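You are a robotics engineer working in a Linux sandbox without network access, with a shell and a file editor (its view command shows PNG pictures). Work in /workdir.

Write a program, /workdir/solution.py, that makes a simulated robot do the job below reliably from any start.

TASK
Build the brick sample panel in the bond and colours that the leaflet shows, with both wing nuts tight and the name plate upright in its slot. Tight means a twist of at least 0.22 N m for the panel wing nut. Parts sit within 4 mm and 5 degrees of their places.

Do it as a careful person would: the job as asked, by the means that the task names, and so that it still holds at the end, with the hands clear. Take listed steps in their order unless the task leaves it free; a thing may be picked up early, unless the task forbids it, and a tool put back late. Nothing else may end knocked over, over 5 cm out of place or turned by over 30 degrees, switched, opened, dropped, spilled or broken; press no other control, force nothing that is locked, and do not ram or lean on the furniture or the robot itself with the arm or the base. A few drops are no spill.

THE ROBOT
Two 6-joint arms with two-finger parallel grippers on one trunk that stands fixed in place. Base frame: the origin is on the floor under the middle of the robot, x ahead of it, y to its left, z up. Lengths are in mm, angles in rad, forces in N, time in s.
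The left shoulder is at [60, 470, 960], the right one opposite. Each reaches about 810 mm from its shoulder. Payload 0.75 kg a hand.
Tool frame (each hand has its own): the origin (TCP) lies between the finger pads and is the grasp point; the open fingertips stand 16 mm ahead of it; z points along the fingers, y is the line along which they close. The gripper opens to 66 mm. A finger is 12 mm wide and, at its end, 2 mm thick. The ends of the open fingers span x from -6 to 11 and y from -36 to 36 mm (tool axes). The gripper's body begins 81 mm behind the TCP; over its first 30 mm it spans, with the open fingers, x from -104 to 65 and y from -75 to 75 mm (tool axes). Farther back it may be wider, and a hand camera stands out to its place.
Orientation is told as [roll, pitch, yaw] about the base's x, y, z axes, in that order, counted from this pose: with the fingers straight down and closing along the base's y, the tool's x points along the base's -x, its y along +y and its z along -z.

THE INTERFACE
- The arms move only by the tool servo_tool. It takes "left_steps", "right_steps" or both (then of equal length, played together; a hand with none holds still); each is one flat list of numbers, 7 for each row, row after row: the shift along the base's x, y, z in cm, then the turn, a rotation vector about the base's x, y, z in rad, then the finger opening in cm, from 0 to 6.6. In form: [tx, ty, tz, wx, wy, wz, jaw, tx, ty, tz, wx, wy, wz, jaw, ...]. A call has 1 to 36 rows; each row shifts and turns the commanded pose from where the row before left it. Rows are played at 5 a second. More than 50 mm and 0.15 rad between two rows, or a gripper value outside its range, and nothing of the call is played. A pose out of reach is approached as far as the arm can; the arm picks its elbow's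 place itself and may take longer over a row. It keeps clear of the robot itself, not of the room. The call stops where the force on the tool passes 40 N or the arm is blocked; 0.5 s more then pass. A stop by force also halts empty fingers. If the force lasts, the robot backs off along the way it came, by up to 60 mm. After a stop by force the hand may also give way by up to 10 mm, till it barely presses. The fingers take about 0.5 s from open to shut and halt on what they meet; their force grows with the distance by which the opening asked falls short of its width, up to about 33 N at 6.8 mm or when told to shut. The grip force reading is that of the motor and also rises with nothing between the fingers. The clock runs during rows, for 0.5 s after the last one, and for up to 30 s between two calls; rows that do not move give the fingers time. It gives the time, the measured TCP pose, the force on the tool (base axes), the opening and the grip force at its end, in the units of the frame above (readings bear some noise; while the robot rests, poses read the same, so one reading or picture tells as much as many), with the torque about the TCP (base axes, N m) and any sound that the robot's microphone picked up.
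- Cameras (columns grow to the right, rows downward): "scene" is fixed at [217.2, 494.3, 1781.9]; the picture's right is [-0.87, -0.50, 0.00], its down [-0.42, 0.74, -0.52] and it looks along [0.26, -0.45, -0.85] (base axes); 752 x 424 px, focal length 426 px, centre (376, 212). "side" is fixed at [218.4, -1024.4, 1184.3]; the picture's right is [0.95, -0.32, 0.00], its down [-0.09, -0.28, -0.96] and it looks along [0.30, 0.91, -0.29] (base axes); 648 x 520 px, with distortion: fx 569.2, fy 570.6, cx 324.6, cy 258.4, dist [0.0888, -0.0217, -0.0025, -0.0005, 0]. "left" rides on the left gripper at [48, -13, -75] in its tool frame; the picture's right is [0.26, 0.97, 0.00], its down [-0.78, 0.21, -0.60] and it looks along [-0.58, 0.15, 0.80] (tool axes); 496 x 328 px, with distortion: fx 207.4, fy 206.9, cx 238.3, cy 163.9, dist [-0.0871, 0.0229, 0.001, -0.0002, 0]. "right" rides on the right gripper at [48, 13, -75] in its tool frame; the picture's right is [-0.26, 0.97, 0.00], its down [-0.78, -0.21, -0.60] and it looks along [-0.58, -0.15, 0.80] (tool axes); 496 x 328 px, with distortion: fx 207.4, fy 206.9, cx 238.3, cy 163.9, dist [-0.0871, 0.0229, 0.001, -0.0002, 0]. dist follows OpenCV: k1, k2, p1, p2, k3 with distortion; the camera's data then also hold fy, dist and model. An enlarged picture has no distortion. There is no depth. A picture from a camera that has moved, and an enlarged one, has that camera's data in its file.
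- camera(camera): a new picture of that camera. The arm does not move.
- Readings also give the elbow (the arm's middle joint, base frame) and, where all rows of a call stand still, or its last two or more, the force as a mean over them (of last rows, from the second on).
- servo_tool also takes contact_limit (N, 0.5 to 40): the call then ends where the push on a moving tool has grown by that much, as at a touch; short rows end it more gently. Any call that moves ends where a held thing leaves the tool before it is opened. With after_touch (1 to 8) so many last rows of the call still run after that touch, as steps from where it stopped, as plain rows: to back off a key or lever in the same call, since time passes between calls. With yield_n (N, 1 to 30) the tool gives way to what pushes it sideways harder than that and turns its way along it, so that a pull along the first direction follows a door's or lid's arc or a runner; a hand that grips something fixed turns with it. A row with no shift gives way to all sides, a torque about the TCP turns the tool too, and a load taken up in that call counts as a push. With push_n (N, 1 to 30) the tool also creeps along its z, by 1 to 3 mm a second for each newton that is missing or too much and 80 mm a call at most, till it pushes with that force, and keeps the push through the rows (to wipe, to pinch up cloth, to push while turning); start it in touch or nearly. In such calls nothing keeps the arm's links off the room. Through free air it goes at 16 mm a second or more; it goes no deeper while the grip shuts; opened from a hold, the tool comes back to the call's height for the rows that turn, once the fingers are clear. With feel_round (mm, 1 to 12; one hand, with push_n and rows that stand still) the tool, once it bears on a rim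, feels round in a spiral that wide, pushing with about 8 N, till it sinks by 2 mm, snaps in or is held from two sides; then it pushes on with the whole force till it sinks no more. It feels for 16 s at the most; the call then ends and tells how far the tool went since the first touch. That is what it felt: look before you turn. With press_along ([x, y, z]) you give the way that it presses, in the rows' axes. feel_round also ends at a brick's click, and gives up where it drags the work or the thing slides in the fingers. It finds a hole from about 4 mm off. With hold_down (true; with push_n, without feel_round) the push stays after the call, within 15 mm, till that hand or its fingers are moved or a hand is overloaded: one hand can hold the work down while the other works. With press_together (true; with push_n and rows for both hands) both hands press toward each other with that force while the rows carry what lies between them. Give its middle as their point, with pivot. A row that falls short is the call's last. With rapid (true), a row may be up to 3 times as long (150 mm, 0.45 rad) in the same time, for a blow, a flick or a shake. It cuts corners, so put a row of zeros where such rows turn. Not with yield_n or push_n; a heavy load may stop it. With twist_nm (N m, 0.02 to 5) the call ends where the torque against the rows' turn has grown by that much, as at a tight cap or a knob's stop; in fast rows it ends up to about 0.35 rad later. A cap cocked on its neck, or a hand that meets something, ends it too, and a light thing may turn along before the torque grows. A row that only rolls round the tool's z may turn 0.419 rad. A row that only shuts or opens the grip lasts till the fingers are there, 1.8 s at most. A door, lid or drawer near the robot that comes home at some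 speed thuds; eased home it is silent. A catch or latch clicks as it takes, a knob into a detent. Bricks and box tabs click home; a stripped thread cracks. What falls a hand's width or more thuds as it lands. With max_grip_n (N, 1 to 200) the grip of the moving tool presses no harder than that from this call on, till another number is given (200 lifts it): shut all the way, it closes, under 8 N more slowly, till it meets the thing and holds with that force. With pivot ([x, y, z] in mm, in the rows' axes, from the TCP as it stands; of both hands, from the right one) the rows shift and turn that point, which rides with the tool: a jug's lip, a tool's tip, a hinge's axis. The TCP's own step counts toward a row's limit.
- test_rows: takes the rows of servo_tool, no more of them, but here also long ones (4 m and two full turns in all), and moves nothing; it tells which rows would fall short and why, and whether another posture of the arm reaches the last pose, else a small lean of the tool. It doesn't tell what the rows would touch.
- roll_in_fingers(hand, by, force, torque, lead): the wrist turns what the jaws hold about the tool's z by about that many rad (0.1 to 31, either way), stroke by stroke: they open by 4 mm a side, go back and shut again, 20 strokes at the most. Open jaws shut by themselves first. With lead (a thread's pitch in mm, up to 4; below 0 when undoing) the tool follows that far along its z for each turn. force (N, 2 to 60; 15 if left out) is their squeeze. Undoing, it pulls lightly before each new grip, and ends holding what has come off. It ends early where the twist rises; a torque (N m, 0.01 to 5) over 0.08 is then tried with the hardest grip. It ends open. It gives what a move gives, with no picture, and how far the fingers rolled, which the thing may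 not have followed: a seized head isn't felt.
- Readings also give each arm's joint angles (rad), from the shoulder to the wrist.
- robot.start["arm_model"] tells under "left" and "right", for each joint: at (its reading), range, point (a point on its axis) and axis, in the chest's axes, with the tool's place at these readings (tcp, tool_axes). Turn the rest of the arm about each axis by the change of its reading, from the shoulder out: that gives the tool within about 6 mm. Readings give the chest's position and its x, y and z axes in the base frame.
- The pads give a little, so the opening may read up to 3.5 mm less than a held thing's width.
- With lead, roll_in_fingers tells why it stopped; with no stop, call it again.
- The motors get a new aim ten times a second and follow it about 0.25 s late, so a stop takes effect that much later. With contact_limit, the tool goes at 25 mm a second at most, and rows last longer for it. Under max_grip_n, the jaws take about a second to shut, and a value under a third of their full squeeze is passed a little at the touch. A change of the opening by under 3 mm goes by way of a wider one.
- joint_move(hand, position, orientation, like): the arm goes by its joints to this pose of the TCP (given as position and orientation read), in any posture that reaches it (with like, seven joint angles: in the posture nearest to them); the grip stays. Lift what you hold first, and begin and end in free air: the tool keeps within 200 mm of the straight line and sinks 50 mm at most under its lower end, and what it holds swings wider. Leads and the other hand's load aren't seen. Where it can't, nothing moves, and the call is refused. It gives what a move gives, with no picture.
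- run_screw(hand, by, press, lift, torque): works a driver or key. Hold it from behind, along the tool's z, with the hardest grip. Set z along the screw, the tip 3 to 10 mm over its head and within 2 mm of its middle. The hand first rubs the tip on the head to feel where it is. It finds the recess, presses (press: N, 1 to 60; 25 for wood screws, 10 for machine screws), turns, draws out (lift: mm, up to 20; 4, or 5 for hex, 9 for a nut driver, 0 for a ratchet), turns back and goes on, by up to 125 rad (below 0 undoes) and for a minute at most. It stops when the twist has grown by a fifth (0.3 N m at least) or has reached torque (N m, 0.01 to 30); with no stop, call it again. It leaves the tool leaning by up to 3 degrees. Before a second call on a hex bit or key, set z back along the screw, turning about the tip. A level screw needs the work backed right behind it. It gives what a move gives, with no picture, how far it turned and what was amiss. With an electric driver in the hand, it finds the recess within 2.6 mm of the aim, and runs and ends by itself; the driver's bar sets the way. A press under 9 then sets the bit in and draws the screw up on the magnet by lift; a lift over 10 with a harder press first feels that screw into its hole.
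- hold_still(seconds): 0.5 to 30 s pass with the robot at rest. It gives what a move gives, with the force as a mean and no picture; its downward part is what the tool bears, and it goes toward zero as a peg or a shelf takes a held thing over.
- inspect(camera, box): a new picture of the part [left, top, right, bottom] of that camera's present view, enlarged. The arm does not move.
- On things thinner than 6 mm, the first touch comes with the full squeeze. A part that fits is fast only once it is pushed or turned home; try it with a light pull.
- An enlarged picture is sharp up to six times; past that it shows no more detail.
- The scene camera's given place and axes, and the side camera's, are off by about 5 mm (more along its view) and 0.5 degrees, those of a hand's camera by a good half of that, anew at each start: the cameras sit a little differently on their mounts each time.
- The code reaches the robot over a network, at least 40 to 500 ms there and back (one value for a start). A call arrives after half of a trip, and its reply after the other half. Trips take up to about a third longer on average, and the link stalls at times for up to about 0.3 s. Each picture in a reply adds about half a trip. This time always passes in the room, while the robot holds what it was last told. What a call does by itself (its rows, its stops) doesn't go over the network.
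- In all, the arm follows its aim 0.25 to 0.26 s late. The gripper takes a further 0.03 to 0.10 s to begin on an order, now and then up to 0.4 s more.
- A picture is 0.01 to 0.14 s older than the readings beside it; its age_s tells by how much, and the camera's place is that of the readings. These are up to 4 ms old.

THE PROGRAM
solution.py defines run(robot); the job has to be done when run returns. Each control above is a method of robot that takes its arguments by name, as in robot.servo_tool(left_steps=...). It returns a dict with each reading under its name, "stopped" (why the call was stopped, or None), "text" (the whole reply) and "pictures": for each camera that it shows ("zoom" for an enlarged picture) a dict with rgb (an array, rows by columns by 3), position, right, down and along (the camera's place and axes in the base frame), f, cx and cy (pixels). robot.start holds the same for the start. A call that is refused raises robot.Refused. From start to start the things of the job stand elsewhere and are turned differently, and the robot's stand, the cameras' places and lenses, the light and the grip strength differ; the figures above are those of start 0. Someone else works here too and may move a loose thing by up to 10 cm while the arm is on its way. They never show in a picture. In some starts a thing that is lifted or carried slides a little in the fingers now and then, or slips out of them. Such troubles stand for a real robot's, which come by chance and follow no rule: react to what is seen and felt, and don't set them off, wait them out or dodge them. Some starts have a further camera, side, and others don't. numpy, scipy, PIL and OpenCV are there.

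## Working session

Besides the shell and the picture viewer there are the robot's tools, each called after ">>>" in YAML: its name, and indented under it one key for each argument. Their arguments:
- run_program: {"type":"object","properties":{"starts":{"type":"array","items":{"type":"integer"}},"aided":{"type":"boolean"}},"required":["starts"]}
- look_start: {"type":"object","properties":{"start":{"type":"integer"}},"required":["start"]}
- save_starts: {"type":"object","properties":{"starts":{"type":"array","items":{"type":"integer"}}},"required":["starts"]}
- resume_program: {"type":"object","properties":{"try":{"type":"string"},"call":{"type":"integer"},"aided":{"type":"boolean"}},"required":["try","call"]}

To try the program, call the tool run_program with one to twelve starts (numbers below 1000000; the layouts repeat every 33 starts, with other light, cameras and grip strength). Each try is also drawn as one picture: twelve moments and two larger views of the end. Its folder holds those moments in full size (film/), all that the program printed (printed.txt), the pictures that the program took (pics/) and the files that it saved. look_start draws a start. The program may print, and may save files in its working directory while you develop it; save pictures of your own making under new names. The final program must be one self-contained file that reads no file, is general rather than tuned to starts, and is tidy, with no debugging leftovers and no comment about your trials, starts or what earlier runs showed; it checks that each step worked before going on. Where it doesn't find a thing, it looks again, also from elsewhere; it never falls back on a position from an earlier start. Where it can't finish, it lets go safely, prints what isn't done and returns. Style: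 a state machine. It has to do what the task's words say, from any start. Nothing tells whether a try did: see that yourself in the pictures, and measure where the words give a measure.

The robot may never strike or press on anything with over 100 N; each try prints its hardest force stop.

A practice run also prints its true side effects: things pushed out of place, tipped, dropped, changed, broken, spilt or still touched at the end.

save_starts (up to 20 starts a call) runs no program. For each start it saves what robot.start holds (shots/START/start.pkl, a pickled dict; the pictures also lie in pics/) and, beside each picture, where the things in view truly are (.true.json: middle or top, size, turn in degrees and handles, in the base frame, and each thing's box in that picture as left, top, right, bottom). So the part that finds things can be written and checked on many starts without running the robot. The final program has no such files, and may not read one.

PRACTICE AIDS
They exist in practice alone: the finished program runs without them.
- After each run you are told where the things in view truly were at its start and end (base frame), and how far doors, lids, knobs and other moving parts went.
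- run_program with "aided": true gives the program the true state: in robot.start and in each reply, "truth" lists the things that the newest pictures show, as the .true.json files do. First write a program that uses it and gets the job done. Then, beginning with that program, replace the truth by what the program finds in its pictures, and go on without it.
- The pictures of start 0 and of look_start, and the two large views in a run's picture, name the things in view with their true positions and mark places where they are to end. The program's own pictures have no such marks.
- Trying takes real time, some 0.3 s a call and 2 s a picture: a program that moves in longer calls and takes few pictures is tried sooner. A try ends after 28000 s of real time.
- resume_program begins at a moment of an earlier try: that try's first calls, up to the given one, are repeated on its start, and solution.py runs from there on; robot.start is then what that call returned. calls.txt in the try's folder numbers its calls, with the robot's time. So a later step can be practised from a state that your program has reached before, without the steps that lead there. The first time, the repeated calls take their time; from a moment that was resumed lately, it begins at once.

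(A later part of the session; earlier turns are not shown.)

```bash
cd /workdir; cat src/76_nuts.py src/80_job.py; cat sol_full.py; cat dev.py; cat lib.py
```

```text
# A wing nut. No wrist gets above the rods, so a level hand swings round the rod, a quarter turn at a time,
# with the wings in turn along its fingers and across them.
SWING_LEAN,SWING,SWING_JAW,PITCH,MOST_STROKES=87*DEG,45*DEG,58.,1.25,50
TWIST,SOFT_GRIP,FULL_GRIP=0.3,16.,200.
def bend_wrist(hand,way,jaw):
    """Takes the wrist through its straight posture, in the free air near the hand's home."""
    if hand.wrist!=way:
        q=np.array([0.25,-0.25,2.05,0,0.3*hand.wrist,0]); hand.travel(hand.pose_at(q),jaw)
        hand.play(list(np.linspace(hand.q,hand.q*[1,1,1,1,-1,1],5)[1:]))
    if hand.wrist!=way: raise Trouble(f'the {hand.name} wrist does not bend over')
def rod_foot(hand): return apply(hand.world.base.pose,[0,hand.side*ROD_Y,0])
def facing(hand): return azimuth_to(hand,rod_foot(hand))
def at_wings(hand,swing,height):
    """The level tool round a nut whose underside is at this height, with its pads above the rod's tip."""
    foot=rod_foot(hand)
    return tool_with(pointing(facing(hand)+swing,SWING_LEAN),[FINGERTIP[0],0,-2],np.r_[foot[:2],max(height+22,foot[2]+ROD_TOP+9.5)])
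def nut_grips(leans): return [tool_with(pointing(azimuth,lean*DEG),FINGERTIP-7*EZ,17*EZ) for lean in leans for azimuth in (0,np.pi)]
def hub_grips():
    return [top_grip(HUB_HEIGHT,HUB_HEIGHT-2-5.4*abs(np.sin(tilt)),tilt,side) for tilt in np.array([25,-25,40,-40,0])*DEG for side in (1,-1)]

class NutStep(Step):
    def __init__(self,world,name):
        super().__init__(world,'nut',f'the {name} wing nut'); self.hand=world.hands[name]; self.tight,self.idle_twists=False,[]
    def seat(self): return self.world.base.pose@place(0,self.hand.side*ROD_Y,course_floor(len(COURSES)))
    def focus(self): return rod_foot(self.hand)+ROD_TOP*EZ,90
    def height(self): return self.part.pose[2,3]-self.seat()[2,3]
    def fetch(self):
        nearest=min(self.stock(),key=lambda nut:norm(nut.pose[:3,3]-shoulder(self.hand.side)))
        grips=[grip for grip in nut_grips((48,52,42,36,30)) if self.swing_in(grip)>0]
        self.part=fetch(self.hand,[nearest],grips,lambda hand:nut_grips((30,15,45,0))+hub_grips())
    def on_rod(self,swing,z,grip=None):
        """The tool's pose when the nut in this grip, or the one that is held, is upright at z over the rod's tip."""
        tip=rod_foot(self.hand)+ROD_TOP*EZ; T=place(*tip+z*EZ)@(inverse(self.part.local) if grip is None else grip)
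        return turned(T,rz(facing(self.hand)+swing-np.arctan2(T[1,2],T[0,2])),tip)
    def swing_in(self,grip):
        """How far to each side the hand can swing round the rod in this grip."""
        for swing in np.arange(30,5,-5)*DEG:
            poses=[self.on_rod(swing,z,grip) for z in (20,-8)]+[back(self.on_rod(-swing,-8,grip),distance) for distance in (0,45)]
            if self.hand.room_at(poses,54)>2: return swing
        return 0.
    def fit(self):
        self.start_on_rod(); self.run_down()
    def start_on_rod(self):
        world,hand,nut=self.world,self.hand,self.part; tip=rod_foot(hand)+ROD_TOP*EZ
        swing=self.swing_in(inverse(nut.local)); dbg.say('swing',swing/DEG)
        watch(hand.other,[tip,tip+30*EZ],tip+[-130,-170*hand.side,50],room_needed(hand,[self.on_rod(k*swing,z) for k in (-1,1) for z in (0,60)]))
        hand.travel(self.on_rod(swing,20)); nut.loosen(pad_doubt(inverse(nut.local),2,5)); self.look(); dbg.say('nut',nut.pose[:3,3]-tip,tilt_of(nut.pose)/DEG,nut.match)
        for _ in range(4):
            hand.settle(self.on_rod(swing,4),[nut.local[:3,3]],0.7,3); self.look(); dbg.say('nut',nut.pose[:3,3]-tip,tilt_of(nut.pose)/DEG,nut.match); hand.settle(self.on_rod(swing,3),[nut.local[:3,3]],0.7,2)
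            hand.move(self.on_rod(swing,-9),step=3,touch=True); nut.loosen(pad_doubt(inverse(nut.local),1,3)); self.look(); dbg.say('nut',nut.pose[:3,3]-tip,tilt_of(nut.pose)/DEG,nut.match)
            if nut.pose[2,3]<tip[2]-1.5 and norm(nut.pose[:2,3]-tip[:2])<2.5: break
        else: raise Trouble('the wing nut does not go on its rod')
        hand.move(self.on_rod(-swing,-9),touch=True); dbg.state(hand,'turned')
        let_go(hand,place(*tip-6*EZ,yaw_of(nut.pose)),doubt_of((0.3,0.3,1.5),(1,1,6)),world.base)
        hand.grip(54); hand.move(back(hand.pose,45),step=15,touch=True); self.look(); dbg.say('nut',nut.pose[:3,3]-tip,tilt_of(nut.pose)/DEG,nut.match)
    def run_down(self):
        """Spins the nut down till it stalls, and then turns it on slowly till its twist is felt."""
        hand,nut=self.hand,self.part; stalled=self.tight=False
        hand.other.travel(home(hand.other)); bend_wrist(hand,-1,SWING_JAW)
        hand.travel(back(at_wings(hand,0,nut.pose[2,3]+5),60),SWING_JAW); self.find_nut(); hand.move(at_wings(hand,0,nut.pose[2,3]),step=20)
        for number in range(MOST_STROKES):
            if stalled:
                self.tight=self.tighten(); hand.grip(SWING_JAW,2,max_grip_n=FULL_GRIP); self.find_nut(); stalled=False
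                if self.tight: break
            else:
                stalled=not self.spin(); hand.play([hand.q]*2+self.arc(SWING),SWING_JAW,max_grip_n=FULL_GRIP)
                if stalled or number%8==7:
                    lag=self.find_nut(); stalled=lag>10*DEG or stalled and self.height()<3
        hand.move(back(hand.pose,60),step=20); bend_wrist(hand,1,SWING_JAW)
    def swing(self): return wrap(np.arctan2(*self.hand.pose[1::-1,2])-facing(self.hand))
    def wings(self):
        """A swing at which the wings lie along the fingers."""
        return yaw_of(self.part.pose)+np.pi/2-facing(self.hand)
    def joints_at(self,swing): return self.hand.joints_for(at_wings(self.hand,swing,self.part.pose[2,3]))
    def arc(self,end,turn=0.135):
        qs=list(map(self.joints_at,np.linspace(self.swing(),end,int(abs(end-self.swing())/turn)+2)[1:]))
        if any(q is None for q in qs): raise Trouble(f'the {self.hand.name} hand cannot swing round the rod')
        return qs
    def twist(self): return self.hand.reading('wrist_torque')[2]
    def note_turn(self,turn):
        self.part.put(self.part.pose@place(0,0,turn*PITCH/2/np.pi,turn),doubt_of((0.2,0.2,0.5),(0.3,0.3,5)),self.world.base)
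    def spin(self):
        """One quick stroke; tells whether the nut has followed. Along the wings a soft grip limits the twist, across them the pads slip."""
        hand=self.hand; square=wrap(self.wings()-25*DEG,np.pi/2)+25*DEG; along=abs(wrap(self.wings()-square,np.pi))<np.pi/4
        if abs(self.swing()-min(square,SWING))>5*DEG: hand.play(self.arc(min(square,SWING)))
        dbg.say('start',self.swing()/DEG,square/DEG,along,(hand.pose-at_wings(hand,self.swing(),self.part.pose[2,3]))[:3,3],np.array(hand.reading('wrist_torque'))*100)
        aims=[hand.aim]*2+hand.aims(self.arc(-SWING))[0][1:]
        why=hand.send(aims+aims[-1:],[0]*(len(aims)+1),twist_nm=TWIST,max_grip_n=SOFT_GRIP if along else FULL_GRIP); dbg.state(hand,f'end at {self.swing()/DEG:.0f} {why}')
        if hand.gap<1:
            self.find()
            raise Trouble(f'the fingers have missed {self.name}')
        self.note_turn(self.swing()-square); followed=not why and (hand.gap<WING_THICK+1 if along else hand.gap>33)
        if followed: self.idle_twists.append(self.twist())
        return followed
    def tighten(self):
        """One stroke in small steps, in which the squeeze, too, turns the nut onward; tells whether the nut's twist was felt."""
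        hand=self.hand; step=8*DEG; idle=np.median(self.idle_twists or [0.15])
        wide=next((swing for swing in (55*DEG,50*DEG) if all(self.joints_at(k*(swing+DEG)) is not None for k in (-1,1))),SWING)
        wings=(self.wings()+wide-step)%np.pi-wide+step; start=min(wings,wide); along=wings-start<55*DEG
        hand.play(self.arc(start)); hand.grip(0,max_grip_n=SOFT_GRIP if along else FULL_GRIP); dbg.state(hand,f'tighten {wings/DEG:.0f} {start/DEG:.0f} {idle}')
        for swing in np.linspace(start,-wide,int((start+wide)/step)+2)[1:]:
            hand.play(self.arc(swing,0.05),touch=True); dbg.state(hand,f'at {self.swing()/DEG:.0f}')
            if self.twist()-idle>TWIST: break
        self.note_turn(self.swing()-start-(wings-start)*(hand.gap<WING_THICK+4))
        return self.twist()-idle>TWIST
    def find_nut(self):
        """Looks at the nut on its rod; gives the angle by which it is not where the hand has turned it."""
        world,hand,nut=self.world,self.hand,self.part; yaw=yaw_of(nut.pose); doubt=doubt_of((0.2,0.2,0.8),(0.3,0.3,5))
        poses=[place(*rod_foot(hand)[:2],max(nut.pose[2,3],self.seat()[2,3]),yaw+turn) for turn in np.arange(0,180,15)*DEG]
        nut.put(poses[0],doubt/2,world.base); world.locate(nut,poses,doubt,{hand.name:world.picture(hand.name)})
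        dbg.say('height',self.height(),'lag',wrap(yaw_of(nut.pose)-yaw,np.pi)/DEG,nut.match); dbg.true(nut)
        return abs(wrap(yaw_of(nut.pose)-yaw,np.pi))
    def check(self): return self.tight and self.height()<3.5
    def passable(self): return self.tight
    def mend(self): self.run_down()
# The job as a state machine
def panel_steps(world):
    for course,kinds in enumerate(COURSES):
        slips=[SlipStep(world,course,number) for number in range(len(kinds))]
        yield from slips+[RailStep(world,course,slips)]

class Job:
    """Each state is a method that returns the next state. A trouble in any state leads to recover."""
    def __init__(self,robot):
        self.world=world=World(robot); self.troubles=0
        self.steps=[*panel_steps(world),PlateStep(world),NutStep(world,'right'),NutStep(world,'left')]
    @property
    def step(self): return self.steps[0]
    def run(self):
        state=self.start
        while state is not None:
            try: dbg.say('STATE',state.__name__,self.steps and self.step.name); state=state()
            except (Trouble,self.world.robot.Refused) as trouble:
                print(f'Trouble: {trouble}'); dbg.trouble(self); state=self.after_trouble(state)
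        for step in self.steps: print(f'Not done: {step.name}')
    def after_trouble(self,state):
        if state in (self.give_up,self.finish): return self.finish if state==self.give_up else None
        self.troubles+=1; self.step.troubles+=1
        return self.recover if self.step.troubles<=4 and self.troubles<=12 else self.give_up
    def start(self):
        for hand in self.world.hands.values():
            self.world.learn(hand.name,self.world.lenses[hand.name],hand.fingers); hand.take_over()
        return self.survey
    def survey(self):
        survey(self.world)
        return self.choose
    def choose(self):
        if not self.steps: return self.finish
        part=self.step.part
        if part not in self.world.things: return self.review if self.step.below else self.fetch
        return self.check if part.parent is self.world.base else self.fit if part.parent is self.step.hand else self.fetch
    def review(self):
        """Before a rail goes on, looks whether its slips still stand, and takes up again the step of one that does not."""
        self.world.look('scene',*self.step.focus()); dbg.say('review',*[step.part.match for step in self.step.below])
        doubtful=[step for step in self.step.below if step.part.match is not None and step.part.match<0.18]
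        self.step.below=[]; self.steps[:0]=doubtful
        return self.choose
    def fetch(self):
        self.step.fetch()
        return self.fit
    def fit(self):
        self.step.fit()
        return self.check
    def check(self):
        if not self.step.check():
            if self.step.mends<2: return self.mend
            if not self.step.passable(): return self.give_up
        self.steps.pop(0); dbg.mark(self.world)
        return self.choose
    def mend(self):
        self.step.mends+=1; self.step.mend()
        return self.check
    def recover(self):
        """Keeps a part that is still held for fitting, for another try; else clears the hands and looks over the table."""
        for hand in self.world.hands.values(): drop_lost(hand)
        step=self.step
        if step.part is not None and step.part.parent in (step.hand,self.world.base) and step.part in self.world.things: return self.choose
        for hand in self.world.hands.values(): clear(hand)
        return self.survey
    def give_up(self):
        for hand in self.world.hands.values(): drop_lost(hand); clear(hand)
        return self.finish
    def finish(self):
        for hand in self.world.hands.values(): hand.travel(home(hand))
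        return None

def drop_lost(hand):
    """Forgets a thing that has left the fingers."""
    if has_lost(hand): hand.world.things.remove(hand.held); hand.load=0.; hand.grip(10)
def clear(hand):
    """Leaves a hand empty, a little back from where it was and with its wrist bent the usual way."""
    if hand.held is not None: set_aside(hand,lambda spot:True)
    elif hand.jaw==0 and hand.gap>1.5: hand.grip(hand.gap+14)
    if hand.clearance()(hand.q)<10: hand.move(back(hand.pose,40),step=15,touch=True)
    bend_wrist(hand,1,None)
def run(robot): Job(robot).run()
import sys; sys.path.insert(0,'/workdir')
from dev import *
def run(robot): session(robot,test)
def test(robot): Job(robot).run()
import lib,pickle,time,glob,json,os,traceback
from lib import *
np.set_printoptions(precision=2,suppress=True,linewidth=220)
def f1(a,n=1): return '['+' '.join(f'{v:.{n}f}' for v in np.ravel(a))+']'
class Log:
    def __init__(s,n=0,pics=True): s.f=open('log.txt','w'); s.n=n; s.k=0; s.rec=[]; s.truth=None; s.t=0; s.pics=pics; s.t0=time.time(); s.pic=None; s.w=None
    def say(s,*a): print(f'#{s.n} {s.t:.0f}s',*[f1(x) if isinstance(x,np.ndarray) else round(x,2) if isinstance(x,float) else x for x in a],file=s.f,flush=True)
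    def called(s,w,c,a,r):
        s.n+=1; s.t=r.get('time',s.t); s.w=w
        if r.get('truth'): s.truth=r['truth']
        for p in r.get('pictures',{}).values(): s.pic=p
        extra=[l for l in r['text'].split('\n') if not l.startswith(('time','left_','right_','chest','pictures','truth','left joints','right joints','taken','stops so')) and 'an f, cx' not in l]
        if extra: s.say('TEXT',str(extra)[:260])
    def keep(s,w,name,view,tag=''):
        d=dict(view=view.__dict__|{'rgb':view.rgb.astype(np.uint8)},cam=name,tag=tag,eye=w.cameras[name].pose,scene=[(b.kind,b.pose) for b in w.bodies()],truth=s.truth,
            r={a:b for a,b in w.readings.items() if a not in('pictures','text','arm_model','truth')},n=s.n,load={h:w.hands[h].load for h in SIDE})
        pickle.dump(d,open(f'shot{s.k:03d}.pkl','wb')); s.k+=1; return s.k-1
    def learnt(s,w,name,view,start,quality,n,size):
        k=s.keep(w,name,view); now=w.mean; B=[w.hands[h] for h in SIDE if h==name]+[t for t in w.things if t.parent in w.hands.values()]
        after=[b.pose for b in B]; w.mean=start; before=[b.pose for b in B]; w.mean=now
        s.say('look',k,name,f'q{quality:.2f} n{n} x{size:.1f}',*[f"{getattr(b,'kind','hand')}{f1(difference(a,c)[:3])}{f1(difference(a,c)[3:]/DEG)}"+(f' m{b.match:.2f}' if getattr(b,'match',None) is not None else '') for b,a,c in zip(B,before,after)])
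    def played(s,h,start,qs,direction,touch,why):
        s.rec.append(dict(h=h.name,start=start,goal=qs[-1],q=h.q,aim=h.aim,d=direction,touch=touch,why=why,load=h.load,n=len(qs),F=h.reading('force'),M=h.reading('wrist_torque'),lag=h.lag.copy()))
    def snap(s,w,name,at=None,span=None,tag=''): s.say('snap',s.keep(w,name,w.picture(name,None if at is None else np.array(at,float),span),tag),name,tag)
    def state(s,h,tag=''): s.say(tag,h.name,h.pose[:3,3],'q',f1(h.q,2),'F',f1(h.reading('force')),'M',f1(h.reading('wrist_torque'),2),'gap',h.gap,h.reading('gripper_force'))
    def true(s,thing,tag=''):
        c=apply(thing.pose,(thing.shape.low+thing.shape.high)/2); name={'full':'brick slip','half':'half brick slip','rail':'joint rail','plate':'name plate','nut':'panel wing nut'}[thing.kind.split()[0]]
        t=min([t for t in s.truth or [] if t['name']==name],key=lambda t:norm(t['centre']-c),default=None)
        s.say(tag,thing.kind,'est',c,f'yaw {yaw_of(thing.pose)/DEG:.1f} tilt {tilt_of(thing.pose)/DEG:.1f}',*(('| true',f1(t['centre'],0),wrap(t['yaw']+90,180),t['tilt']) if t and norm(t['centre']-c)<120 else ()))
    def mark(s,obj,tag=''):
        w=getattr(obj,'world',obj); keep=w.robot,w.readings; w.robot=None; w.readings={a:b for a,b in w.readings.items() if a!='pictures'}
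        pickle.dump(obj,open(f'state{s.n:04d}.pkl','wb')); w.robot,w.readings=keep; s.say('MARK',tag,f'real {time.time()-s.t0:.0f}s')
    def rated(s,*a): pass
    def trouble(s,job): s.say('TROUBLE',traceback.format_exc()[-700:]); s.snap(job.world,'scene',tag='trouble')
    def close(s): pickle.dump(s.rec,open('rec.pkl','wb'))
def restore(robot,run,n):
    obj=pickle.load(open(glob.glob(f'/workdir/runs/{run}*/state{n:04d}.pkl')[0],'rb')); w=getattr(obj,'world',obj); w.robot=robot
    if 'left_position' in robot.start: w.readings=robot.start
    dbg.to.n=n; return obj
def session(robot,f):
    dbg.to=Log(); dbg.to.truth=robot.start.get('truth')
    try: f(robot)
    except Exception: dbg.say(traceback.format_exc()[-900:]); dbg.to.w and dbg.mark(dbg.to.w,'crash')
    finally: dbg.close()
def populate(w,truth,doubt=1.0):
    pl=[t for t in truth if t['name']=='name plate'][0]['centre']; B=place(pl[0]-20,pl[1]-335,740)
    w.base=w.add('base',B,lying(0.3,0.03)); w.table.parent,w.table.offset=w.base,np.eye(4); w.add('leaflet',place(35,-290,0),lying(15,2),w.base); rank={}
    for t in sorted(truth,key=lambda t:t['centre'][0]):
        T=place(*t['centre'][:2],740,wrap(np.radians(t['yaw']+90),np.pi)); left=t['centre'][1]>0; d=lying(0.4*doubt,0.35*doubt)
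        if t['name']=='brick slip':
            k=rank[left]=rank.get(left,-1)+1; w.add('full '+(['buff','brown','brown'],['brown','red','brown'])[left][k],T,d)
        if t['name']=='half brick slip': w.add('half '+('red' if left else 'buff'),T,d)
        if t['name']=='joint rail': w.add('rail',T,d)
        if t['name']=='name plate': w.add('plate',frame(p=HOLDER_FLOOR*EZ),doubt_of((0.4,0.7,0.2),(0.1,2,0.4)),w.add('holder',T,d))
        if t['name']=='panel wing nut': w.add('nut',T,d)
def begin(robot):
    w=World(robot); populate(w,robot.start['truth'])
    for h in w.hands.values(): w.learn(h.name,w.lenses[h.name],h.fingers)
    for n in w.lenses: w.learn(n,w.lenses[n])
    for h in w.hands.values(): h.take_over()
    return w,w.hands['left'],w.hands['right']
def last(k=-1): return sorted(glob.glob('/workdir/runs/*'))[k]
def rundir(run): return last() if run=='-' else glob.glob(f'/workdir/runs/{run}*')[0]
def load(run,i):
    d=pickle.load(open(f'{rundir(run)}/shot{i:03d}.pkl','rb')); v=View.__new__(View); v.__dict__.update(d['view']); v.rgb=v.rgb.astype(np.float32); d['view']=v; return d
def draw(view,eye,scene,scale=1.5,edges=True,gain=1,black=False):
    im=cv2.resize(np.clip(view.rgb[:,:,::-1]*gain,0,255).astype(np.uint8),None,fx=scale,fy=scale,interpolation=cv2.INTER_CUBIC if scale>1 else cv2.INTER_AREA)
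    if edges:
        p=Pieces(view,eye,scene,range(len(scene)))
        if len(p):
            for n,h,k in zip(p.middle,p.half,matches(*p.steps(4,3))):
                a,b=[tuple((((view.pixel(n+s*h*0.6)+0.5)*scale-0.5)*16).astype(int)) for s in (-1,1)]
                cv2.line(im,a,b,(0,255,0) if k>0.25 else (255,0,255),1,cv2.LINE_AA,4)
    if black:
        px=np.mgrid[2:view.size[0]:6,2:view.size[1]:6].reshape(2,-1).T; k=cast(scene,eye[:3,3],view.rays(eye,px))[1]
        for kind,col in (('black',(0,128,255)),('paper',(255,128,0))):
            for q in px[k==PAINT[kind]]: cv2.circle(im,tuple((q*scale).astype(int)),1,col,-1)
    return im
class Fake:
    """offline robot that only has a start"""
    def __init__(s,n): s.start=pickle.load(open(f'/workdir/shots/{n}/start.pkl','rb')); s.truth=[]; seen=set(); [ (s.truth.append(t),seen.add(str(t['centre']))) for f in sorted(glob.glob(f'/workdir/shots/{n}/pics/*.true.json')) for t in json.load(open(f))['things'] if str(t['centre']) not in seen]

def offline(quiet=False):
    """no robot: the joints go where they are told, and what is believed is true"""
    class Off(Log):
        def __init__(s): s.n=0; s.t=0; s.truth=None; s.rec=[]; s.w=None; s.looks=0
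        def say(s,*a):
            if not quiet: print(f'{s.t:.0f}s',*[f1(x) if isinstance(x,np.ndarray) else round(x,2) if isinstance(x,float) else x for x in a])
        def mark(s,*a): pass
        def snap(s,*a,**k): pass
        def true(s,*a): pass
        def state(s,*a): pass
        def trouble(s,job): print(traceback.format_exc()[-700:])
        def close(s): pass
    dbg.to=Off()
    def send(h,aims,jaws,**o):
        r=h.world.readings=dict(h.world.readings); dbg.to.t+=0.7+0.2*len(h.rows(aims,jaws)); r['time']+=1; h.aim,h.jaw=aims[-1],jaws[-1]; gap=h.jaw; dbg.to.w=h.world
        for t in h.world.things:
            if t.kind.split()[0] in MASS:
                T=inverse(t.pose)@h.pose; line=apply(T,FINGERTIP-4*EZ+np.arange(-35,35,0.25)[:,None]*EY)
                inside=((line>t.shape.low)&(line<t.shape.high)).all(1)
                if inside[90:190].any(): gap=max(gap,inside.sum()/4,20 if t.kind[:4]=='half' else 0)
        r[h.name+'_finger_gap']=gap
    def play(h,qs,jaw=None,touch=False,**o):
        aims=list(qs); h.aim=h.q; h.world.readings=dict(h.world.readings); h.world.readings[h.name+'_joint angles']=np.insert(qs[-1],2,0)
        return send(h,aims,np.broadcast_to(h.jaw if jaw is None else jaw,len(qs)))
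    def learn(w,*a,**k):
        dbg.to.looks+=1
        for t in w.things: t.match=0.7
        return 0.7
    def locate(w,thing,poses,doubt,views): thing.match=0.7
    lib.hue_of=lambda *a:None
    World.locate=locate
    Hand.come_to_rest=lambda h:None
    Hand.send,Hand.play,Hand.take_over,World.learn,World.picture=send,play,lambda h:None,learn,lambda *a,**k:None
def fake_world(n):
    r=Fake(n); w=World(r); populate(w,r.truth); return w,w.hands['left'],w.hands['right']

def ld(run,i):
    d=pickle.load(open(f'/workdir/runs/{run}/shot{i:03d}.pkl','rb')); v=View.__new__(View); v.__dict__.update(d['view']); v.rgb=v.rgb.astype(np.float32); d['view']=v; return d
"""development loader: all parts of src in one namespace, with the logging hooks"""
import glob as _g
class _Quiet:
    def __getattr__(self,k): return lambda *a,**k: None
class _Dbg:
    to=_Quiet()
    def __getattr__(self,k): return getattr(self.to,k)
dbg=_Dbg()
for _f in sorted(_g.glob('/workdir/src/*.py')): exec(compile(open(_f).read(),_f,'exec'),globals())
```

```bash
cd /workdir; cat src/30_vision.py src/35_search.py src/40_world.py
```

```text
# Matching the models' edges to a picture
class View:
    """A picture with its lens. Normal coordinates are x / z and y / z in the camera's frame."""
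    def __init__(self,picture):
        self.rgb=picture['rgb'].astype(np.float32); self.size=np.array(self.rgb.shape[1::-1])
        self.f=np.array([picture['f'],picture.get('fy',picture['f'])],float)
        self.centre=np.array([picture['cx'],picture['cy']],float)-0.5
        self.distortion=picture.get('dist')
        self.told=frame(axes(picture['along'],np.array(picture['down'])),picture['position'])
        self.low,self.high=(self.normal(np.array([[u,self.centre[1]],[self.centre[0],v]])).diagonal() for u,v in ((0,0),self.size))
    def pixel(self,n):
        if self.distortion is not None:
            k1,k2,p1,p2,k3=self.distortion[:5]; x,y=n[...,0],n[...,1]; r=x*x+y*y; gain=1+r*(k1+r*(k2+r*k3))
            n=np.stack([x*gain+2*p1*x*y+p2*(r+2*x*x),y*gain+p1*(r+2*y*y)+2*p2*x*y],-1)
        return n*self.f+self.centre
    def normal(self,pixels):
        n=(pixels-self.centre)/self.f
        for _ in range(0 if self.distortion is None else 12): n=n+(pixels-self.pixel(n))/self.f
        return n
    def project(self,eye,points):
        X=(np.asarray(points,float)-eye[:3,3])@eye[:3,:3]
        return self.pixel(np.clip(X[...,:2]/np.maximum(X[...,2:],1e-3),-2,2))
    def rays(self,eye,pixels):
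        n=self.normal(np.asarray(pixels,float)); return np.concatenate([n,np.ones(n.shape[:-1]+(1,))],-1)@eye[:3,:3].T
    def inside(self,pixels,margin=0): return ((pixels>=margin)&(pixels<=self.size-1-margin)).all(-1)
    def sample(self,pixels):
        count=pixels.size//2; grid=np.zeros((-(-max(count,1)//1024)*1024,2),np.float32); grid[:count]=pixels.reshape(-1,2)
        colours=cv2.remap(self.rgb,grid.reshape(-1,1024,2),None,cv2.INTER_LINEAR,borderMode=cv2.BORDER_REPLICATE)
        return colours.reshape(-1,3)[:count].reshape(pixels.shape[:-1]+(3,))

def cast(scene,origin,rays):
    """For each ray into a scene of (shape, pose) pairs: the depth, the paint and the number of what it hits first."""
    depth=np.full(len(rays),np.inf,np.float32); paint=np.full(len(rays),PAINT['unknown']); owner=np.full(len(rays),-1)
    rays=rays.astype(np.float32)
    for number,(shape,T) in enumerate(scene):
        start=((origin-T[:3,3])@T[:3,:3]).astype(np.float32); local=rays@T[:3,:3].astype(np.float32); local[local==0]=1e-9
        t0,t1=(shape.low-start)/local,(shape.high-start)/local
        near_by=np.nonzero(np.maximum(np.minimum(t0,t1).max(1),0)<np.maximum(t0,t1).min(1))[0]
        if not len(near_by): continue
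        planes=shape.planes.reshape(-1,4); slope=local[near_by]@planes[:,:3].T; slope[slope==0]=1e-9
        t=(-(planes[:,:3]@start+planes[:,3])/slope).reshape(len(near_by),-1,MOST_PLANES); slope=slope.reshape(t.shape)
        enter,leave=np.where(slope<0,t,-np.inf).max(2),np.where(slope>0,t,np.inf).min(2)
        enter[(enter>leave)|(enter<0)]=np.inf; first=enter.min(1); nearer=first<depth[near_by]; hit=near_by[nearer]
        depth[hit],paint[hit],owner[hit]=first[nearer],shape.paints[enter.argmin(1)[nearer]],number
    return depth,paint,owner

def edges_in_view(view,eye,scene,wanted):
    """The wanted things' edges that face the camera, cut to the picture: their table rows and their ends in the camera's frame."""
    table=[]
    for number in wanted:
        shape,T=scene[number]; E,R=shape.edges,T[:3,:3].T
        table.append(np.column_stack([apply(T,E[:,:3]),apply(T,E[:,3:6]),E[:,6:9]@R,E[:,9:12]@R,E[:,12:],np.full(len(E),number),np.arange(len(E))]))
    table=np.vstack(table); A,B,face1,face2,radius=table[:,:3],table[:,3:6],table[:,6:9],table[:,9:12],table[:,12]
    to_eye=eye[:3,3]-A; across=unit(np.cross(B-A,to_eye)); ridge=unit(face1+face2)
    front1,front2,bar=(face1*to_eye).sum(1)>radius,(face2*to_eye).sum(1)>radius,(face1==face2).all(1)
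    outline=across*np.where(bar,1,np.sign((across*ridge).sum(1)))[:,None]
    bulge=np.where((front1&front2&~bar)[:,None],ridge,outline)*radius[:,None]
    A,B=(A+bulge-eye[:3,3])@eye[:3,:3],(B+bulge-eye[:3,3])@eye[:3,:3]
    first,last=np.zeros(len(table)),np.ones(len(table))
    for wall in ([0,0,1,-15],[1,0,-view.low[0],0],[-1,0,view.high[0],0],[0,1,-view.low[1],0],[0,-1,view.high[1],0]):
        a,b=A@wall[:3]+wall[3],B@wall[:3]+wall[3]; t=a/np.where(a==b,1e-9,a-b)
        first=np.where(a<0,np.maximum(first,np.where(b<0,2,t)),first); last=np.where(b<0,np.minimum(last,t),last)
    keep=(front1|front2|bar)&(last>first)&(table[:,13]>0)
    return table[keep],(A+(B-A)*first[:,None])[keep],(A+(B-A)*last[:,None])[keep]

class Pieces:
    """Short visible pieces of the wanted things' edges, with the paints that the models have on their two sides."""
    def __init__(self,view,eye,scene,wanted,length=12):
        table,A,B=edges_in_view(view,eye,scene,wanted)
        a,b=A[:,:2]/A[:,2:],B[:,:2]/B[:,2:]; size=norm(b-a)*view.f[0]
        count=np.where(size>1.5,np.maximum(1,np.round(size/length)),0).astype(int); e=np.repeat(np.arange(len(table)),count)
        along=(np.arange(len(e))-np.repeat(np.cumsum(count)-count,count)+0.5)/count[e]
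        middle=a[e]+(b-a)[e]*along[:,None]; half=(b-a)[e]/count[e,None]*0.4; z=1/((1-along)/A[e,2]+along/B[e,2])
        across=unit(np.column_stack([-half[:,1],half[:,0]])); aside=2*across/view.f[0]
        probes=np.stack([middle-half,middle+half,middle-aside,middle+aside]).reshape(-1,2)
        depth,paint,owner=(found.reshape(4,-1) for found in cast(scene,eye[:3,3],np.column_stack([probes,np.ones(len(probes))])@eye[:3,:3].T))
        slack=2+np.abs(z*z*(1/B[e,2]-1/A[e,2]))/count[e]*0.5+0.01*z; foreign=owner[2:]!=table[e,16]
        sides=np.where(table[e,14:15]>=0,table[e,14:16],paint[2:].T).astype(int)
        keep=(depth[:2]>z-slack).all(0)&view.inside(view.pixel(middle),3)&~(sides==PAINT['black']).all(1)
        keep&=~(foreign&((paint[2:]==PAINT['black'])|(depth[2:]<0.9*z-slack-12))).any(0)
        self.view,self.eye,self.middle,self.half,self.across,self.sides=view,eye,middle[keep],half[keep],across[keep],sides[keep]
        self.depth,self.owner,self.edge=z[keep],table[e,16][keep].astype(int),table[e,17][keep].astype(int)
        self.weight=(table[e,13]*np.minimum(1,size[e]/count[e]/length)**0.5)[keep]
        self.points=apply(eye,np.column_stack([self.middle,np.ones(len(self.depth))])*self.depth[:,None])
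    def __len__(self): return len(self.depth)
    def response(self,centre=np.zeros(3)):
        """By how many pixels each piece moves across itself for a small shift and turn about centre."""
        push=np.column_stack([self.across,-(self.across*self.middle).sum(1)])*self.view.f[0]/self.depth[:,None]@self.eye[:3,:3].T
        return np.hstack([push,np.cross(self.points-centre,push)])
    def steps(self,reach,count):
        """The best fitting steps in colour across each piece: their offsets in pixels and their merits."""
        view=self.view; offsets=np.arange(-reach-4,reach+5)
        across=offsets[:,None,None]*self.across[:,None,None]/view.f[0]
        pixels=view.pixel(self.middle[:,None,None]+across+np.linspace(-1,1,5)[:,None]*self.half[:,None,None])
        profile=view.sample(pixels).mean(2); slope=gaussian_filter1d(profile,0.9,axis=1,order=1); level=gaussian_filter1d(profile,4,axis=1)+15
        light=(slope*unit(level)).sum(-1); strength=np.sqrt(light**2+9*norm(slope-light[...,None]*unit(level))**2)/norm(level)
        shades=tints(np.log(profile+10)); seen=shades[:,6:-2]-shades[:,2:-6]
        expected=tints(LOG_COLOURS[self.sides[:,1]]-LOG_COLOURS[self.sides[:,0]])
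        unknown=(self.sides==PAINT['unknown']).any(1)&(self.sides!=PAINT['black']).all(1)
        sure=np.where(unknown,0,np.clip(norm(expected)/0.25-0.3,0,1))[:,None]
        fit=sure*np.clip(1.1*(unit(seen)*unit(expected)[:,None]).sum(-1)+0.2,0.03,1)+(1-sure)*0.6
        a,b,c=strength[:,3:-5],strength[:,4:-4],strength[:,5:-3]
        peak=(b>a)&(b>=c)&view.inside(pixels[:,4:-4,2],1)
        merit=peak*fit*b*b/(b*b+0.03**2)*(0.7+0.3*np.minimum(b/0.15,1))
        at=offsets[4:-4]+np.clip(0.5*(a-c)/np.minimum(a-2*b+c,-1e-9),-0.5,0.5); best=np.argsort(-merit,axis=1)[:,:count]
        return np.take_along_axis(at,best,1),np.take_along_axis(merit,best,1)

def tints(log_colour):
    """A log colour as its brightness, which counts less, and two tints."""
    return np.stack([0.45*log_colour.mean(-1),log_colour[...,0]-log_colour[...,1],log_colour[...,1]-log_colour[...,2]],-1)
def matches(at,merit,moved=0.,width=0.9):
    """How well each piece lies on a step after it has moved."""
    return (merit*np.exp(-0.5*((at-np.asarray(moved)[...,None])/width)**2)).max(-1)
def fit(J,at,merit,weight,prior,widths,starts=1):
    """The x, unit normal about prior, that moves the pieces by J x onto steps, and its information matrix."""
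    size=J.shape[1]; X=np.zeros((1,size))
    if starts>1:
        random=np.random.default_rng(0)
        X=np.vstack([X,prior+random.standard_normal((60*starts,size))*random.uniform(0.3,1.3,(60*starts,1))])
        reach=int(np.abs(at).max())+3; some=random.random(len(J))<250/len(J)
        table=matches(at[some],merit[some],np.arange(-reach,reach+1.)[:,None],widths[0]); table=(table-table.mean(0))*weight[some]
        score=table[np.clip(np.rint(X@J[some].T).astype(int)+reach,0,2*reach),np.arange(some.sum())].sum(1)
        X=X[np.r_[0,np.argsort(-score)[:starts-1]]]
    for width in widths:
        miss=at-(X@J.T)[:,:,None]; share=merit*np.exp(-0.5*(miss/width)**2); total=share.sum(2)
        gain=weight/(total+0.12)/(width**2+0.3)/3
        information=(J.T*(total*gain)[:,None])@J+np.eye(size)
        X=X+np.linalg.solve(information,(((share*miss).sum(2)*gain)@J+prior-X)[...,None])[...,0]
    best=np.argmax(matches(at,merit,X@J.T,max(widths[-1],0.9))@weight-0.5*norm(X-prior)**2)
    return X[best],information[best]
def agreement(view,eye,scene,number,doubt):
    """How much a picture speaks for one thing of a scene that may move within its doubt, its mean match, and its pose then."""
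    T=scene[number][1]; pieces=Pieces(view,eye,scene,[number])
    if len(pieces)<4: return 0.,0.,T
    J=pieces.response()@adjoint(T)*doubt; spread=np.percentile(norm(J),90); at,merit=pieces.steps(int(np.clip(2.5*spread+2,4,30)),5)
    x,_=fit(J,at,merit,pieces.weight,np.zeros(6),[2,1.5,1.2,0.9,0.8],6 if spread>1.5 else 1); move=x*doubt
    match=np.average(matches(at,merit,J@x),weights=pieces.weight)
    return (match-0.22)*pieces.weight.sum()-0.25*x@x,match,T@frame(rotation(move[3:]),move[:3])
# Searching a picture for a thing that rests somewhere on the table
GRID,TILE,LEVEL=2.5,130,4.
HUES=dict(table=(0,-0.01),buff=(0.03,0.07),brown=(0.15,0.02),red=(0.62,0.12),grey=(-0.09,-0.16),yellow=(0.08,0.3))
class Search:
    """Tries models at all points of a grid between the corners low and high, by the picture's edges as they lie on level planes."""
    def __init__(self,view,eye,low,high):
        self.view,self.eye,self.low=view,eye,np.array(low,float); self.count=((np.array(high)-low)/GRID).astype(int)
        self.edges,self.evidence=functools.cache(self.edges),functools.lru_cache(100)(self.evidence)
    def edges(self,level):
        """The merit and the direction of the edges on one plane, and where the picture covers it."""
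        x,y=np.mgrid[-40:self.count[0]+40:0.5,-40:self.count[1]+40:0.5]*GRID+self.low[:,None,None]
        pixels=self.view.project(self.eye,np.dstack([x,y,np.full_like(x,level*LEVEL)]))
        shades=cv2.GaussianBlur(tints(np.log(self.view.sample(pixels)+10))*np.float32([2.2,1.3,1.3]),(0,0),0.9)
        gx,gy=np.gradient(shades,axis=(0,1)); tensor=((gx+1j*gy)[::2,::2]**2).sum(-1); strength=np.abs(tensor)
        return strength/(strength+0.03**2),np.angle(tensor),self.view.inside(pixels[::2,::2],2)
    def evidence(self,level,direction):
        merit,angle,covered=self.edges(level)
        return np.pad((merit*np.maximum(0,np.cos(angle-direction*np.pi/12))**4-0.2)*covered,100).astype(np.float32)
    def template(self,shape,pose):
        """The visible edge pieces of a model: their planes, doubled directions, offsets in grid steps and weights."""
        sight=pose[:3,3]-self.eye[:3,3]; eye=frame(axes(sight,EX+0.1*EY),self.eye[:3,3]); lens=blank_view(round(norm(sight)/1.3,-1))
        pieces=Pieces(lens,eye,[(shape,pose)],[0],16+shape.high[1]/20); level=np.rint(pieces.points[:,2]/LEVEL)
        rays=[np.column_stack([pieces.middle+k*pieces.half,np.ones(len(pieces))])@eye[:3,:3].T for k in (-1,1)]
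        a,b=(eye[:2,3]+ray[:,:2]/ray[:,2:]*(level[:,None]*LEVEL-eye[2,3]) for ray in rays)
        direction=np.rint(np.arctan2(*(b-a).T)*-24/np.pi)%24; edges=shape.edges[pieces.edge]
        used=(pieces.points[:,2]<TABLE_Z+60)|(edges[:,2]==edges[:,5])
        return np.column_stack([level,direction,np.rint(((a+b)/2-pose[:2,3])/GRID)])[used].astype(int).tolist(),pieces.weight[used]
    def candidates(self,shape,poses,count):
        """The count best places of a model that may rest in these poses, each given as at the base frame's origin."""
        best,which=np.full(self.count,-np.inf,np.float32),np.zeros(self.count,int)
        spans=[np.linspace(0,n,-(-n//TILE)+1).astype(int) for n in self.count]
        for (x0,x1),(y0,y1) in itertools.product(*(zip(ends,ends[1:]) for ends in spans)):
            for number,pose in enumerate(poses):
                score=np.zeros((x1-x0,y1-y0),np.float32)
                for (level,direction,dx,dy),weight in zip(*self.template(shape,self.placed(pose,(x0+x1)/2,(y0+y1)/2))):
                    cv2.scaleAdd(self.evidence(level,direction)[x0+dx+140:x1+dx+140,y0+dy+140:y1+dy+140],weight,score,score)
                which[x0:x1,y0:y1][score>best[x0:x1,y0:y1]]=number; best[x0:x1,y0:y1]=np.maximum(score,best[x0:x1,y0:y1])
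        peaks=np.argwhere(best==cv2.dilate(best,np.ones((7,7)))); peaks=peaks[np.argsort(-best[tuple(peaks.T)])[:count]]
        return [self.placed(poses[which[x,y]],x,y) for x,y in peaks]
    def placed(self,pose,x,y): return shifted(pose,np.r_[self.low+np.array([x,y])*GRID,0])

@functools.lru_cache(4)
def blank_view(f): return View(dict(rgb=np.zeros((600,600,1)),f=f,cx=300,cy=300,along=EZ,down=EY,position=np.zeros(3)))
def hue_of(view,eye,scene,number):
    """The name of the hue by which a thing's main paint differs from the table round it; None if too little of either shows."""
    shape,T=scene[number]; random=np.random.default_rng(0); hues=[]
    own=apply(T,random.uniform(shape.low,shape.high,(400,3))); around=np.r_[T[:2,3],TABLE_Z]+random.normal(0,(70,110,0),(400,3))
    for points,wanted in ((own,shape.paints[0]),(around,PAINT['table'])):
        pixels=view.project(eye,points); _,paint,owner=cast(scene,eye[:3,3],points-eye[:3,3])
        colours=view.sample(pixels[(paint==wanted)&view.inside(pixels)&((owner==number%len(scene))|(points is around))])
        if len(colours)<12: return None
        clear=colours[colours.max(1)<250]; hues.append(np.median(tints(np.log((clear if len(clear)>12 else colours)+10))[:,1:],0))
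    return min(HUES,key=lambda name:norm(hues[0]-hues[1]-HUES[name]))
# What is known about the room
class Trouble(Exception):
    """A step did not work out."""

class Body:
    """A thing or a camera at an uncertain pose in its parent's frame, or in the base frame if it has no parent."""
    def __init__(self,world,kind,offset,doubt=None,parent=None):
        self.world,self.kind,self.offset,self.parent=world,kind,offset,parent
        self.slot=None if doubt is None else world.reserve(doubt); self.match=None
    @property
    def shape(self): return shape_of(self.kind)
    @property
    def local(self):
        if self.slot is None: return self.offset
        error=self.world.mean[self.slot]; return self.offset@frame(rotation(error[3:]),error[:3])
    @property
    def pose(self): return self.local if self.parent is None else self.parent.pose@self.local
    def jacobian(self):
        J=np.zeros((6,len(self.world.mean))) if self.parent is None else self.parent.jacobian()
        if self.slot is not None: J[:,self.slot]=adjoint(self.pose)
        return J
    def put(self,pose,doubt,parent=None):
        """Takes the thing to be at this pose in the base frame, and to ride with parent from now on."""
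        self.parent,self.offset=parent,pose if parent is None else inverse(parent.pose)@pose
        self.world.forget(self.slot,0,doubt)
    def loosen(self,doubt): self.world.forget(self.slot,1,doubt)

def doubt_of(shift,turn):
    """Standard deviations along and about a body's own axes, given in mm and degrees."""
    return np.r_[np.broadcast_to(shift,3),np.broadcast_to(turn,3)*DEG]
def lying(shift,turn,pose=np.eye(4)):
    """The doubt of a thing that rests on the table."""
    R=np.abs(pose[:3,:3].T@rz(yaw_of(pose))); return doubt_of(R@(shift,shift,0.15),R@(0.1,0.03,turn))

class World:
    """The robot's last readings and a Kalman filter over the errors of the arms, the cameras and the things."""
    def __init__(self,robot):
        self.robot,self.readings,self.thuds=robot,robot.start,0
        self.mean,self.cov,self.things=np.zeros(0),np.zeros((0,0)),[]
        self.lenses={name:View(picture) for name,picture in robot.start['pictures'].items()}
        self.add('platform',np.eye(4),None); self.table,self.base=self.add('table',place(645,0,TABLE_Z),None),None
        self.hands={name:Hand(self,name) for name in SIDE}
        self.cameras={name:self.hands[name].camera if name in SIDE else Body(self,'camera',lens.told,doubt_of((5,5,8),0.5)) for name,lens in self.lenses.items()}
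    def call(self,control,**arguments):
        reply=getattr(self.robot,control)(**arguments)
        if 'left_position' in reply: self.readings=reply
        self.thuds+='thud' in reply['text']
        dbg.called(self,control,arguments,reply)
        return reply
    def reserve(self,doubt):
        slot=slice(len(self.mean),len(self.mean)+len(doubt))
        self.mean,self.cov=np.pad(self.mean,(0,len(doubt))),np.pad(self.cov,(0,len(doubt)))
        self.forget(slot,0,doubt)
        return slot
    def forget(self,slot,keep,doubt):
        self.mean[slot]*=keep; self.cov[slot]*=keep; self.cov[:,slot]*=keep; self.cov[slot,slot]+=np.diag(np.square(doubt))
    def add(self,kind,pose,doubt,parent=None):
        self.things.append(Body(self,kind,pose,doubt,parent)); return self.things[-1]
    def add_seen(self,kind,pose,name,view):
        """Adds a thing that was found on the table in a picture; its place errs as that camera's does."""
        thing=self.add(kind,pose,lying(2,min(8,120/shape_of(kind).high[1]),pose)); camera=self.cameras[name]
        response=Pieces(view,camera.pose,[(thing.shape,pose)],[0]).response(); free=np.kron(np.eye(2),pose[:3,:3].T)[:,[0,1,5]]
        carry=np.eye(len(self.mean)); carry[thing.slot]+=free@np.linalg.lstsq(response@adjoint(pose)@free,response@camera.jacobian(),rcond=1e-4)[0]
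        self.cov=carry@self.cov@carry.T
        return thing
    def bodies(self): return self.things+[part for hand in self.hands.values() for part in hand.parts()]
    def scene(self): return [(body.shape,body.pose) for body in self.bodies()]
    def picture(self,name,at=None,span=None):
        """A camera's picture; given a point and a span in mm, it is enlarged to about that much around the point."""
        lens,eye=self.lenses[name],self.cameras[name].pose
        zoom=1 if at is None else min(6,lens.size[1]*norm(at-eye[:3,3])/lens.f[1]/span)
        if zoom<1.2: return View(self.call('camera',camera=name)['pictures'][name])
        half=lens.size/zoom/2; middle=np.clip(lens.project(eye,at),half,lens.size-half)
        return View(self.call('inspect',camera=name,box=[int(v) for v in np.r_[middle-half,middle+half]])['pictures']['zoom'])
    def mosaic(self,corners,grain):
        """The scene camera's view of the space within these corners, pieced together from enlarged pictures, at grain mm a pixel."""
        lens,eye=self.lenses['scene'],self.cameras['scene'].pose; pixels=lens.project(eye,corners)
        low,high=np.clip([pixels.min(0),pixels.max(0)],0,lens.size).astype(int)
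        zoom=np.clip(norm(np.mean(corners,0)-eye[:3,3])/lens.f[1]/grain,1,6); tile=(lens.size/zoom).astype(int)
        whole=View(dict(self.robot.start['pictures']['scene'],dist=None,rgb=np.zeros((*((high-low)*zoom).astype(int)[::-1],3)),
            f=lens.f[0]*zoom,fy=lens.f[0]*zoom,cx=(lens.centre[0]+0.5-low[0])*zoom,cy=(lens.centre[1]+0.5-low[1])*zoom))
        for corner in itertools.product(*(range(a,b,size-4) for a,b,size in zip(low,high,tile))):
            corner=np.clip(np.array(corner)-2,0,lens.size-tile)
            part=View(self.call('inspect',camera='scene',box=[int(v) for v in np.r_[corner,corner+tile]])['pictures']['zoom'])
            scale=whole.f/part.f; warp=np.column_stack([np.diag(scale),whole.centre-scale*part.centre])
            cv2.warpAffine(part.rgb,warp,whole.size.tolist(),whole.rgb,cv2.INTER_LINEAR,cv2.BORDER_TRANSPARENT)
        return whole
    def look(self,name,at=None,span=None):
        view=self.picture(name,at,span); self.learn(name,view); return view
    def learn(self,name,view,only=None):
        """Corrects the filter by a picture and notes in each thing's match how well it lies on the picture's edges."""
        camera,bodies=self.cameras[name],self.bodies()
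        for hand in self.hands.values(): hand.drift()
        for thing in self.things:
            if thing.slot is not None: thing.loosen(doubt_of(0.05,0.01))
        wanted=[i for i,body in enumerate(bodies) if (body in only if only else not body.kind.startswith('finger') or body.parent.free())]
        start,root=self.mean.copy(),np.linalg.cholesky(self.cov+1e-13*np.eye(len(self.mean))); x=np.zeros(len(start))
        quality,information=0.,None
        for widths in (None,[2,1.5,1.2,1,0.8],[1.2,0.9,0.7,0.7]):
            pieces=Pieces(view,camera.pose,self.scene(),wanted)
            if len(pieces)<6: break
            response,J,eye=pieces.response(),np.zeros((len(pieces),len(x))),camera.jacobian()
            for i in set(pieces.owner): J[pieces.owner==i]=response[pieces.owner==i]@((bodies[i].jacobian()-eye)@root)
            if widths is None:
                spread=np.percentile(norm(J),90); at,merit=pieces.steps(int(np.clip(2.5*spread+3,6,50)),8)
                main=np.linalg.svd(J,full_matrices=False)[2][:18]
                step=fit(J@main.T,at,merit,pieces.weight,np.zeros(len(main)),[2.5,2.5,2,2,1.6,1.3,1],20 if spread>2.5 else 4)[0]@main
            else:
                at,merit=pieces.steps(6,3); step,information=fit(J,at,merit,pieces.weight,-x,widths)
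            x=x+step; self.mean=start+root@x; match=matches(at,merit,J@step); quality=np.average(match,weights=pieces.weight)
        for thing in self.things: thing.match=None
        if information is None or quality<0.25: self.mean=start
        else:
            self.cov=root@np.linalg.solve(information,root.T); self.cov=(self.cov+self.cov.T)/2
            for i in set(pieces.owner):
                own=pieces.owner==i
                if own.sum()>=6: bodies[i].match=np.average(match[own],weights=pieces.weight[own])
        dbg.learnt(self,name,view,start,quality,len(pieces),norm(x))
        return quality
    def locate(self,thing,poses,doubt,views):
        """Takes a thing to be near that pose which the pictures, given by their cameras' names, bear out best; the first is its own."""
        number,scene,scores=self.things.index(thing),self.scene(),[]
        for pose in poses:
            scene[number]=thing.shape,pose
            scores.append(sum(agreement(view,self.cameras[name].pose,scene,number,doubt)[0] for name,view in views.items()))
        if max(scores)>scores[0]+1.5: thing.put(poses[np.argmax(scores)],doubt,thing.parent); dbg.say('RELOCATED',np.argmax(scores),np.array(scores))
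        else: thing.loosen(doubt)
        seen=[]
        for name,view in views.items(): self.learn(name,view); seen.append(thing.match or 0)
        thing.match=max(seen); dbg.say('located',thing.kind,np.array(seen)*10)
    def obstacles(self,ignore,berth=0.):
        """The planes of the solids of all things but these; the parts that are built in count as larger by the berth."""
        def planes(thing): return thing.shape.bounds@inverse(thing.pose)-[0,0,0,berth*(thing.parent is self.base and thing is not self.table)]
        return np.vstack([planes(thing) for thing in self.things if thing not in ignore]).astype(np.float32)
```

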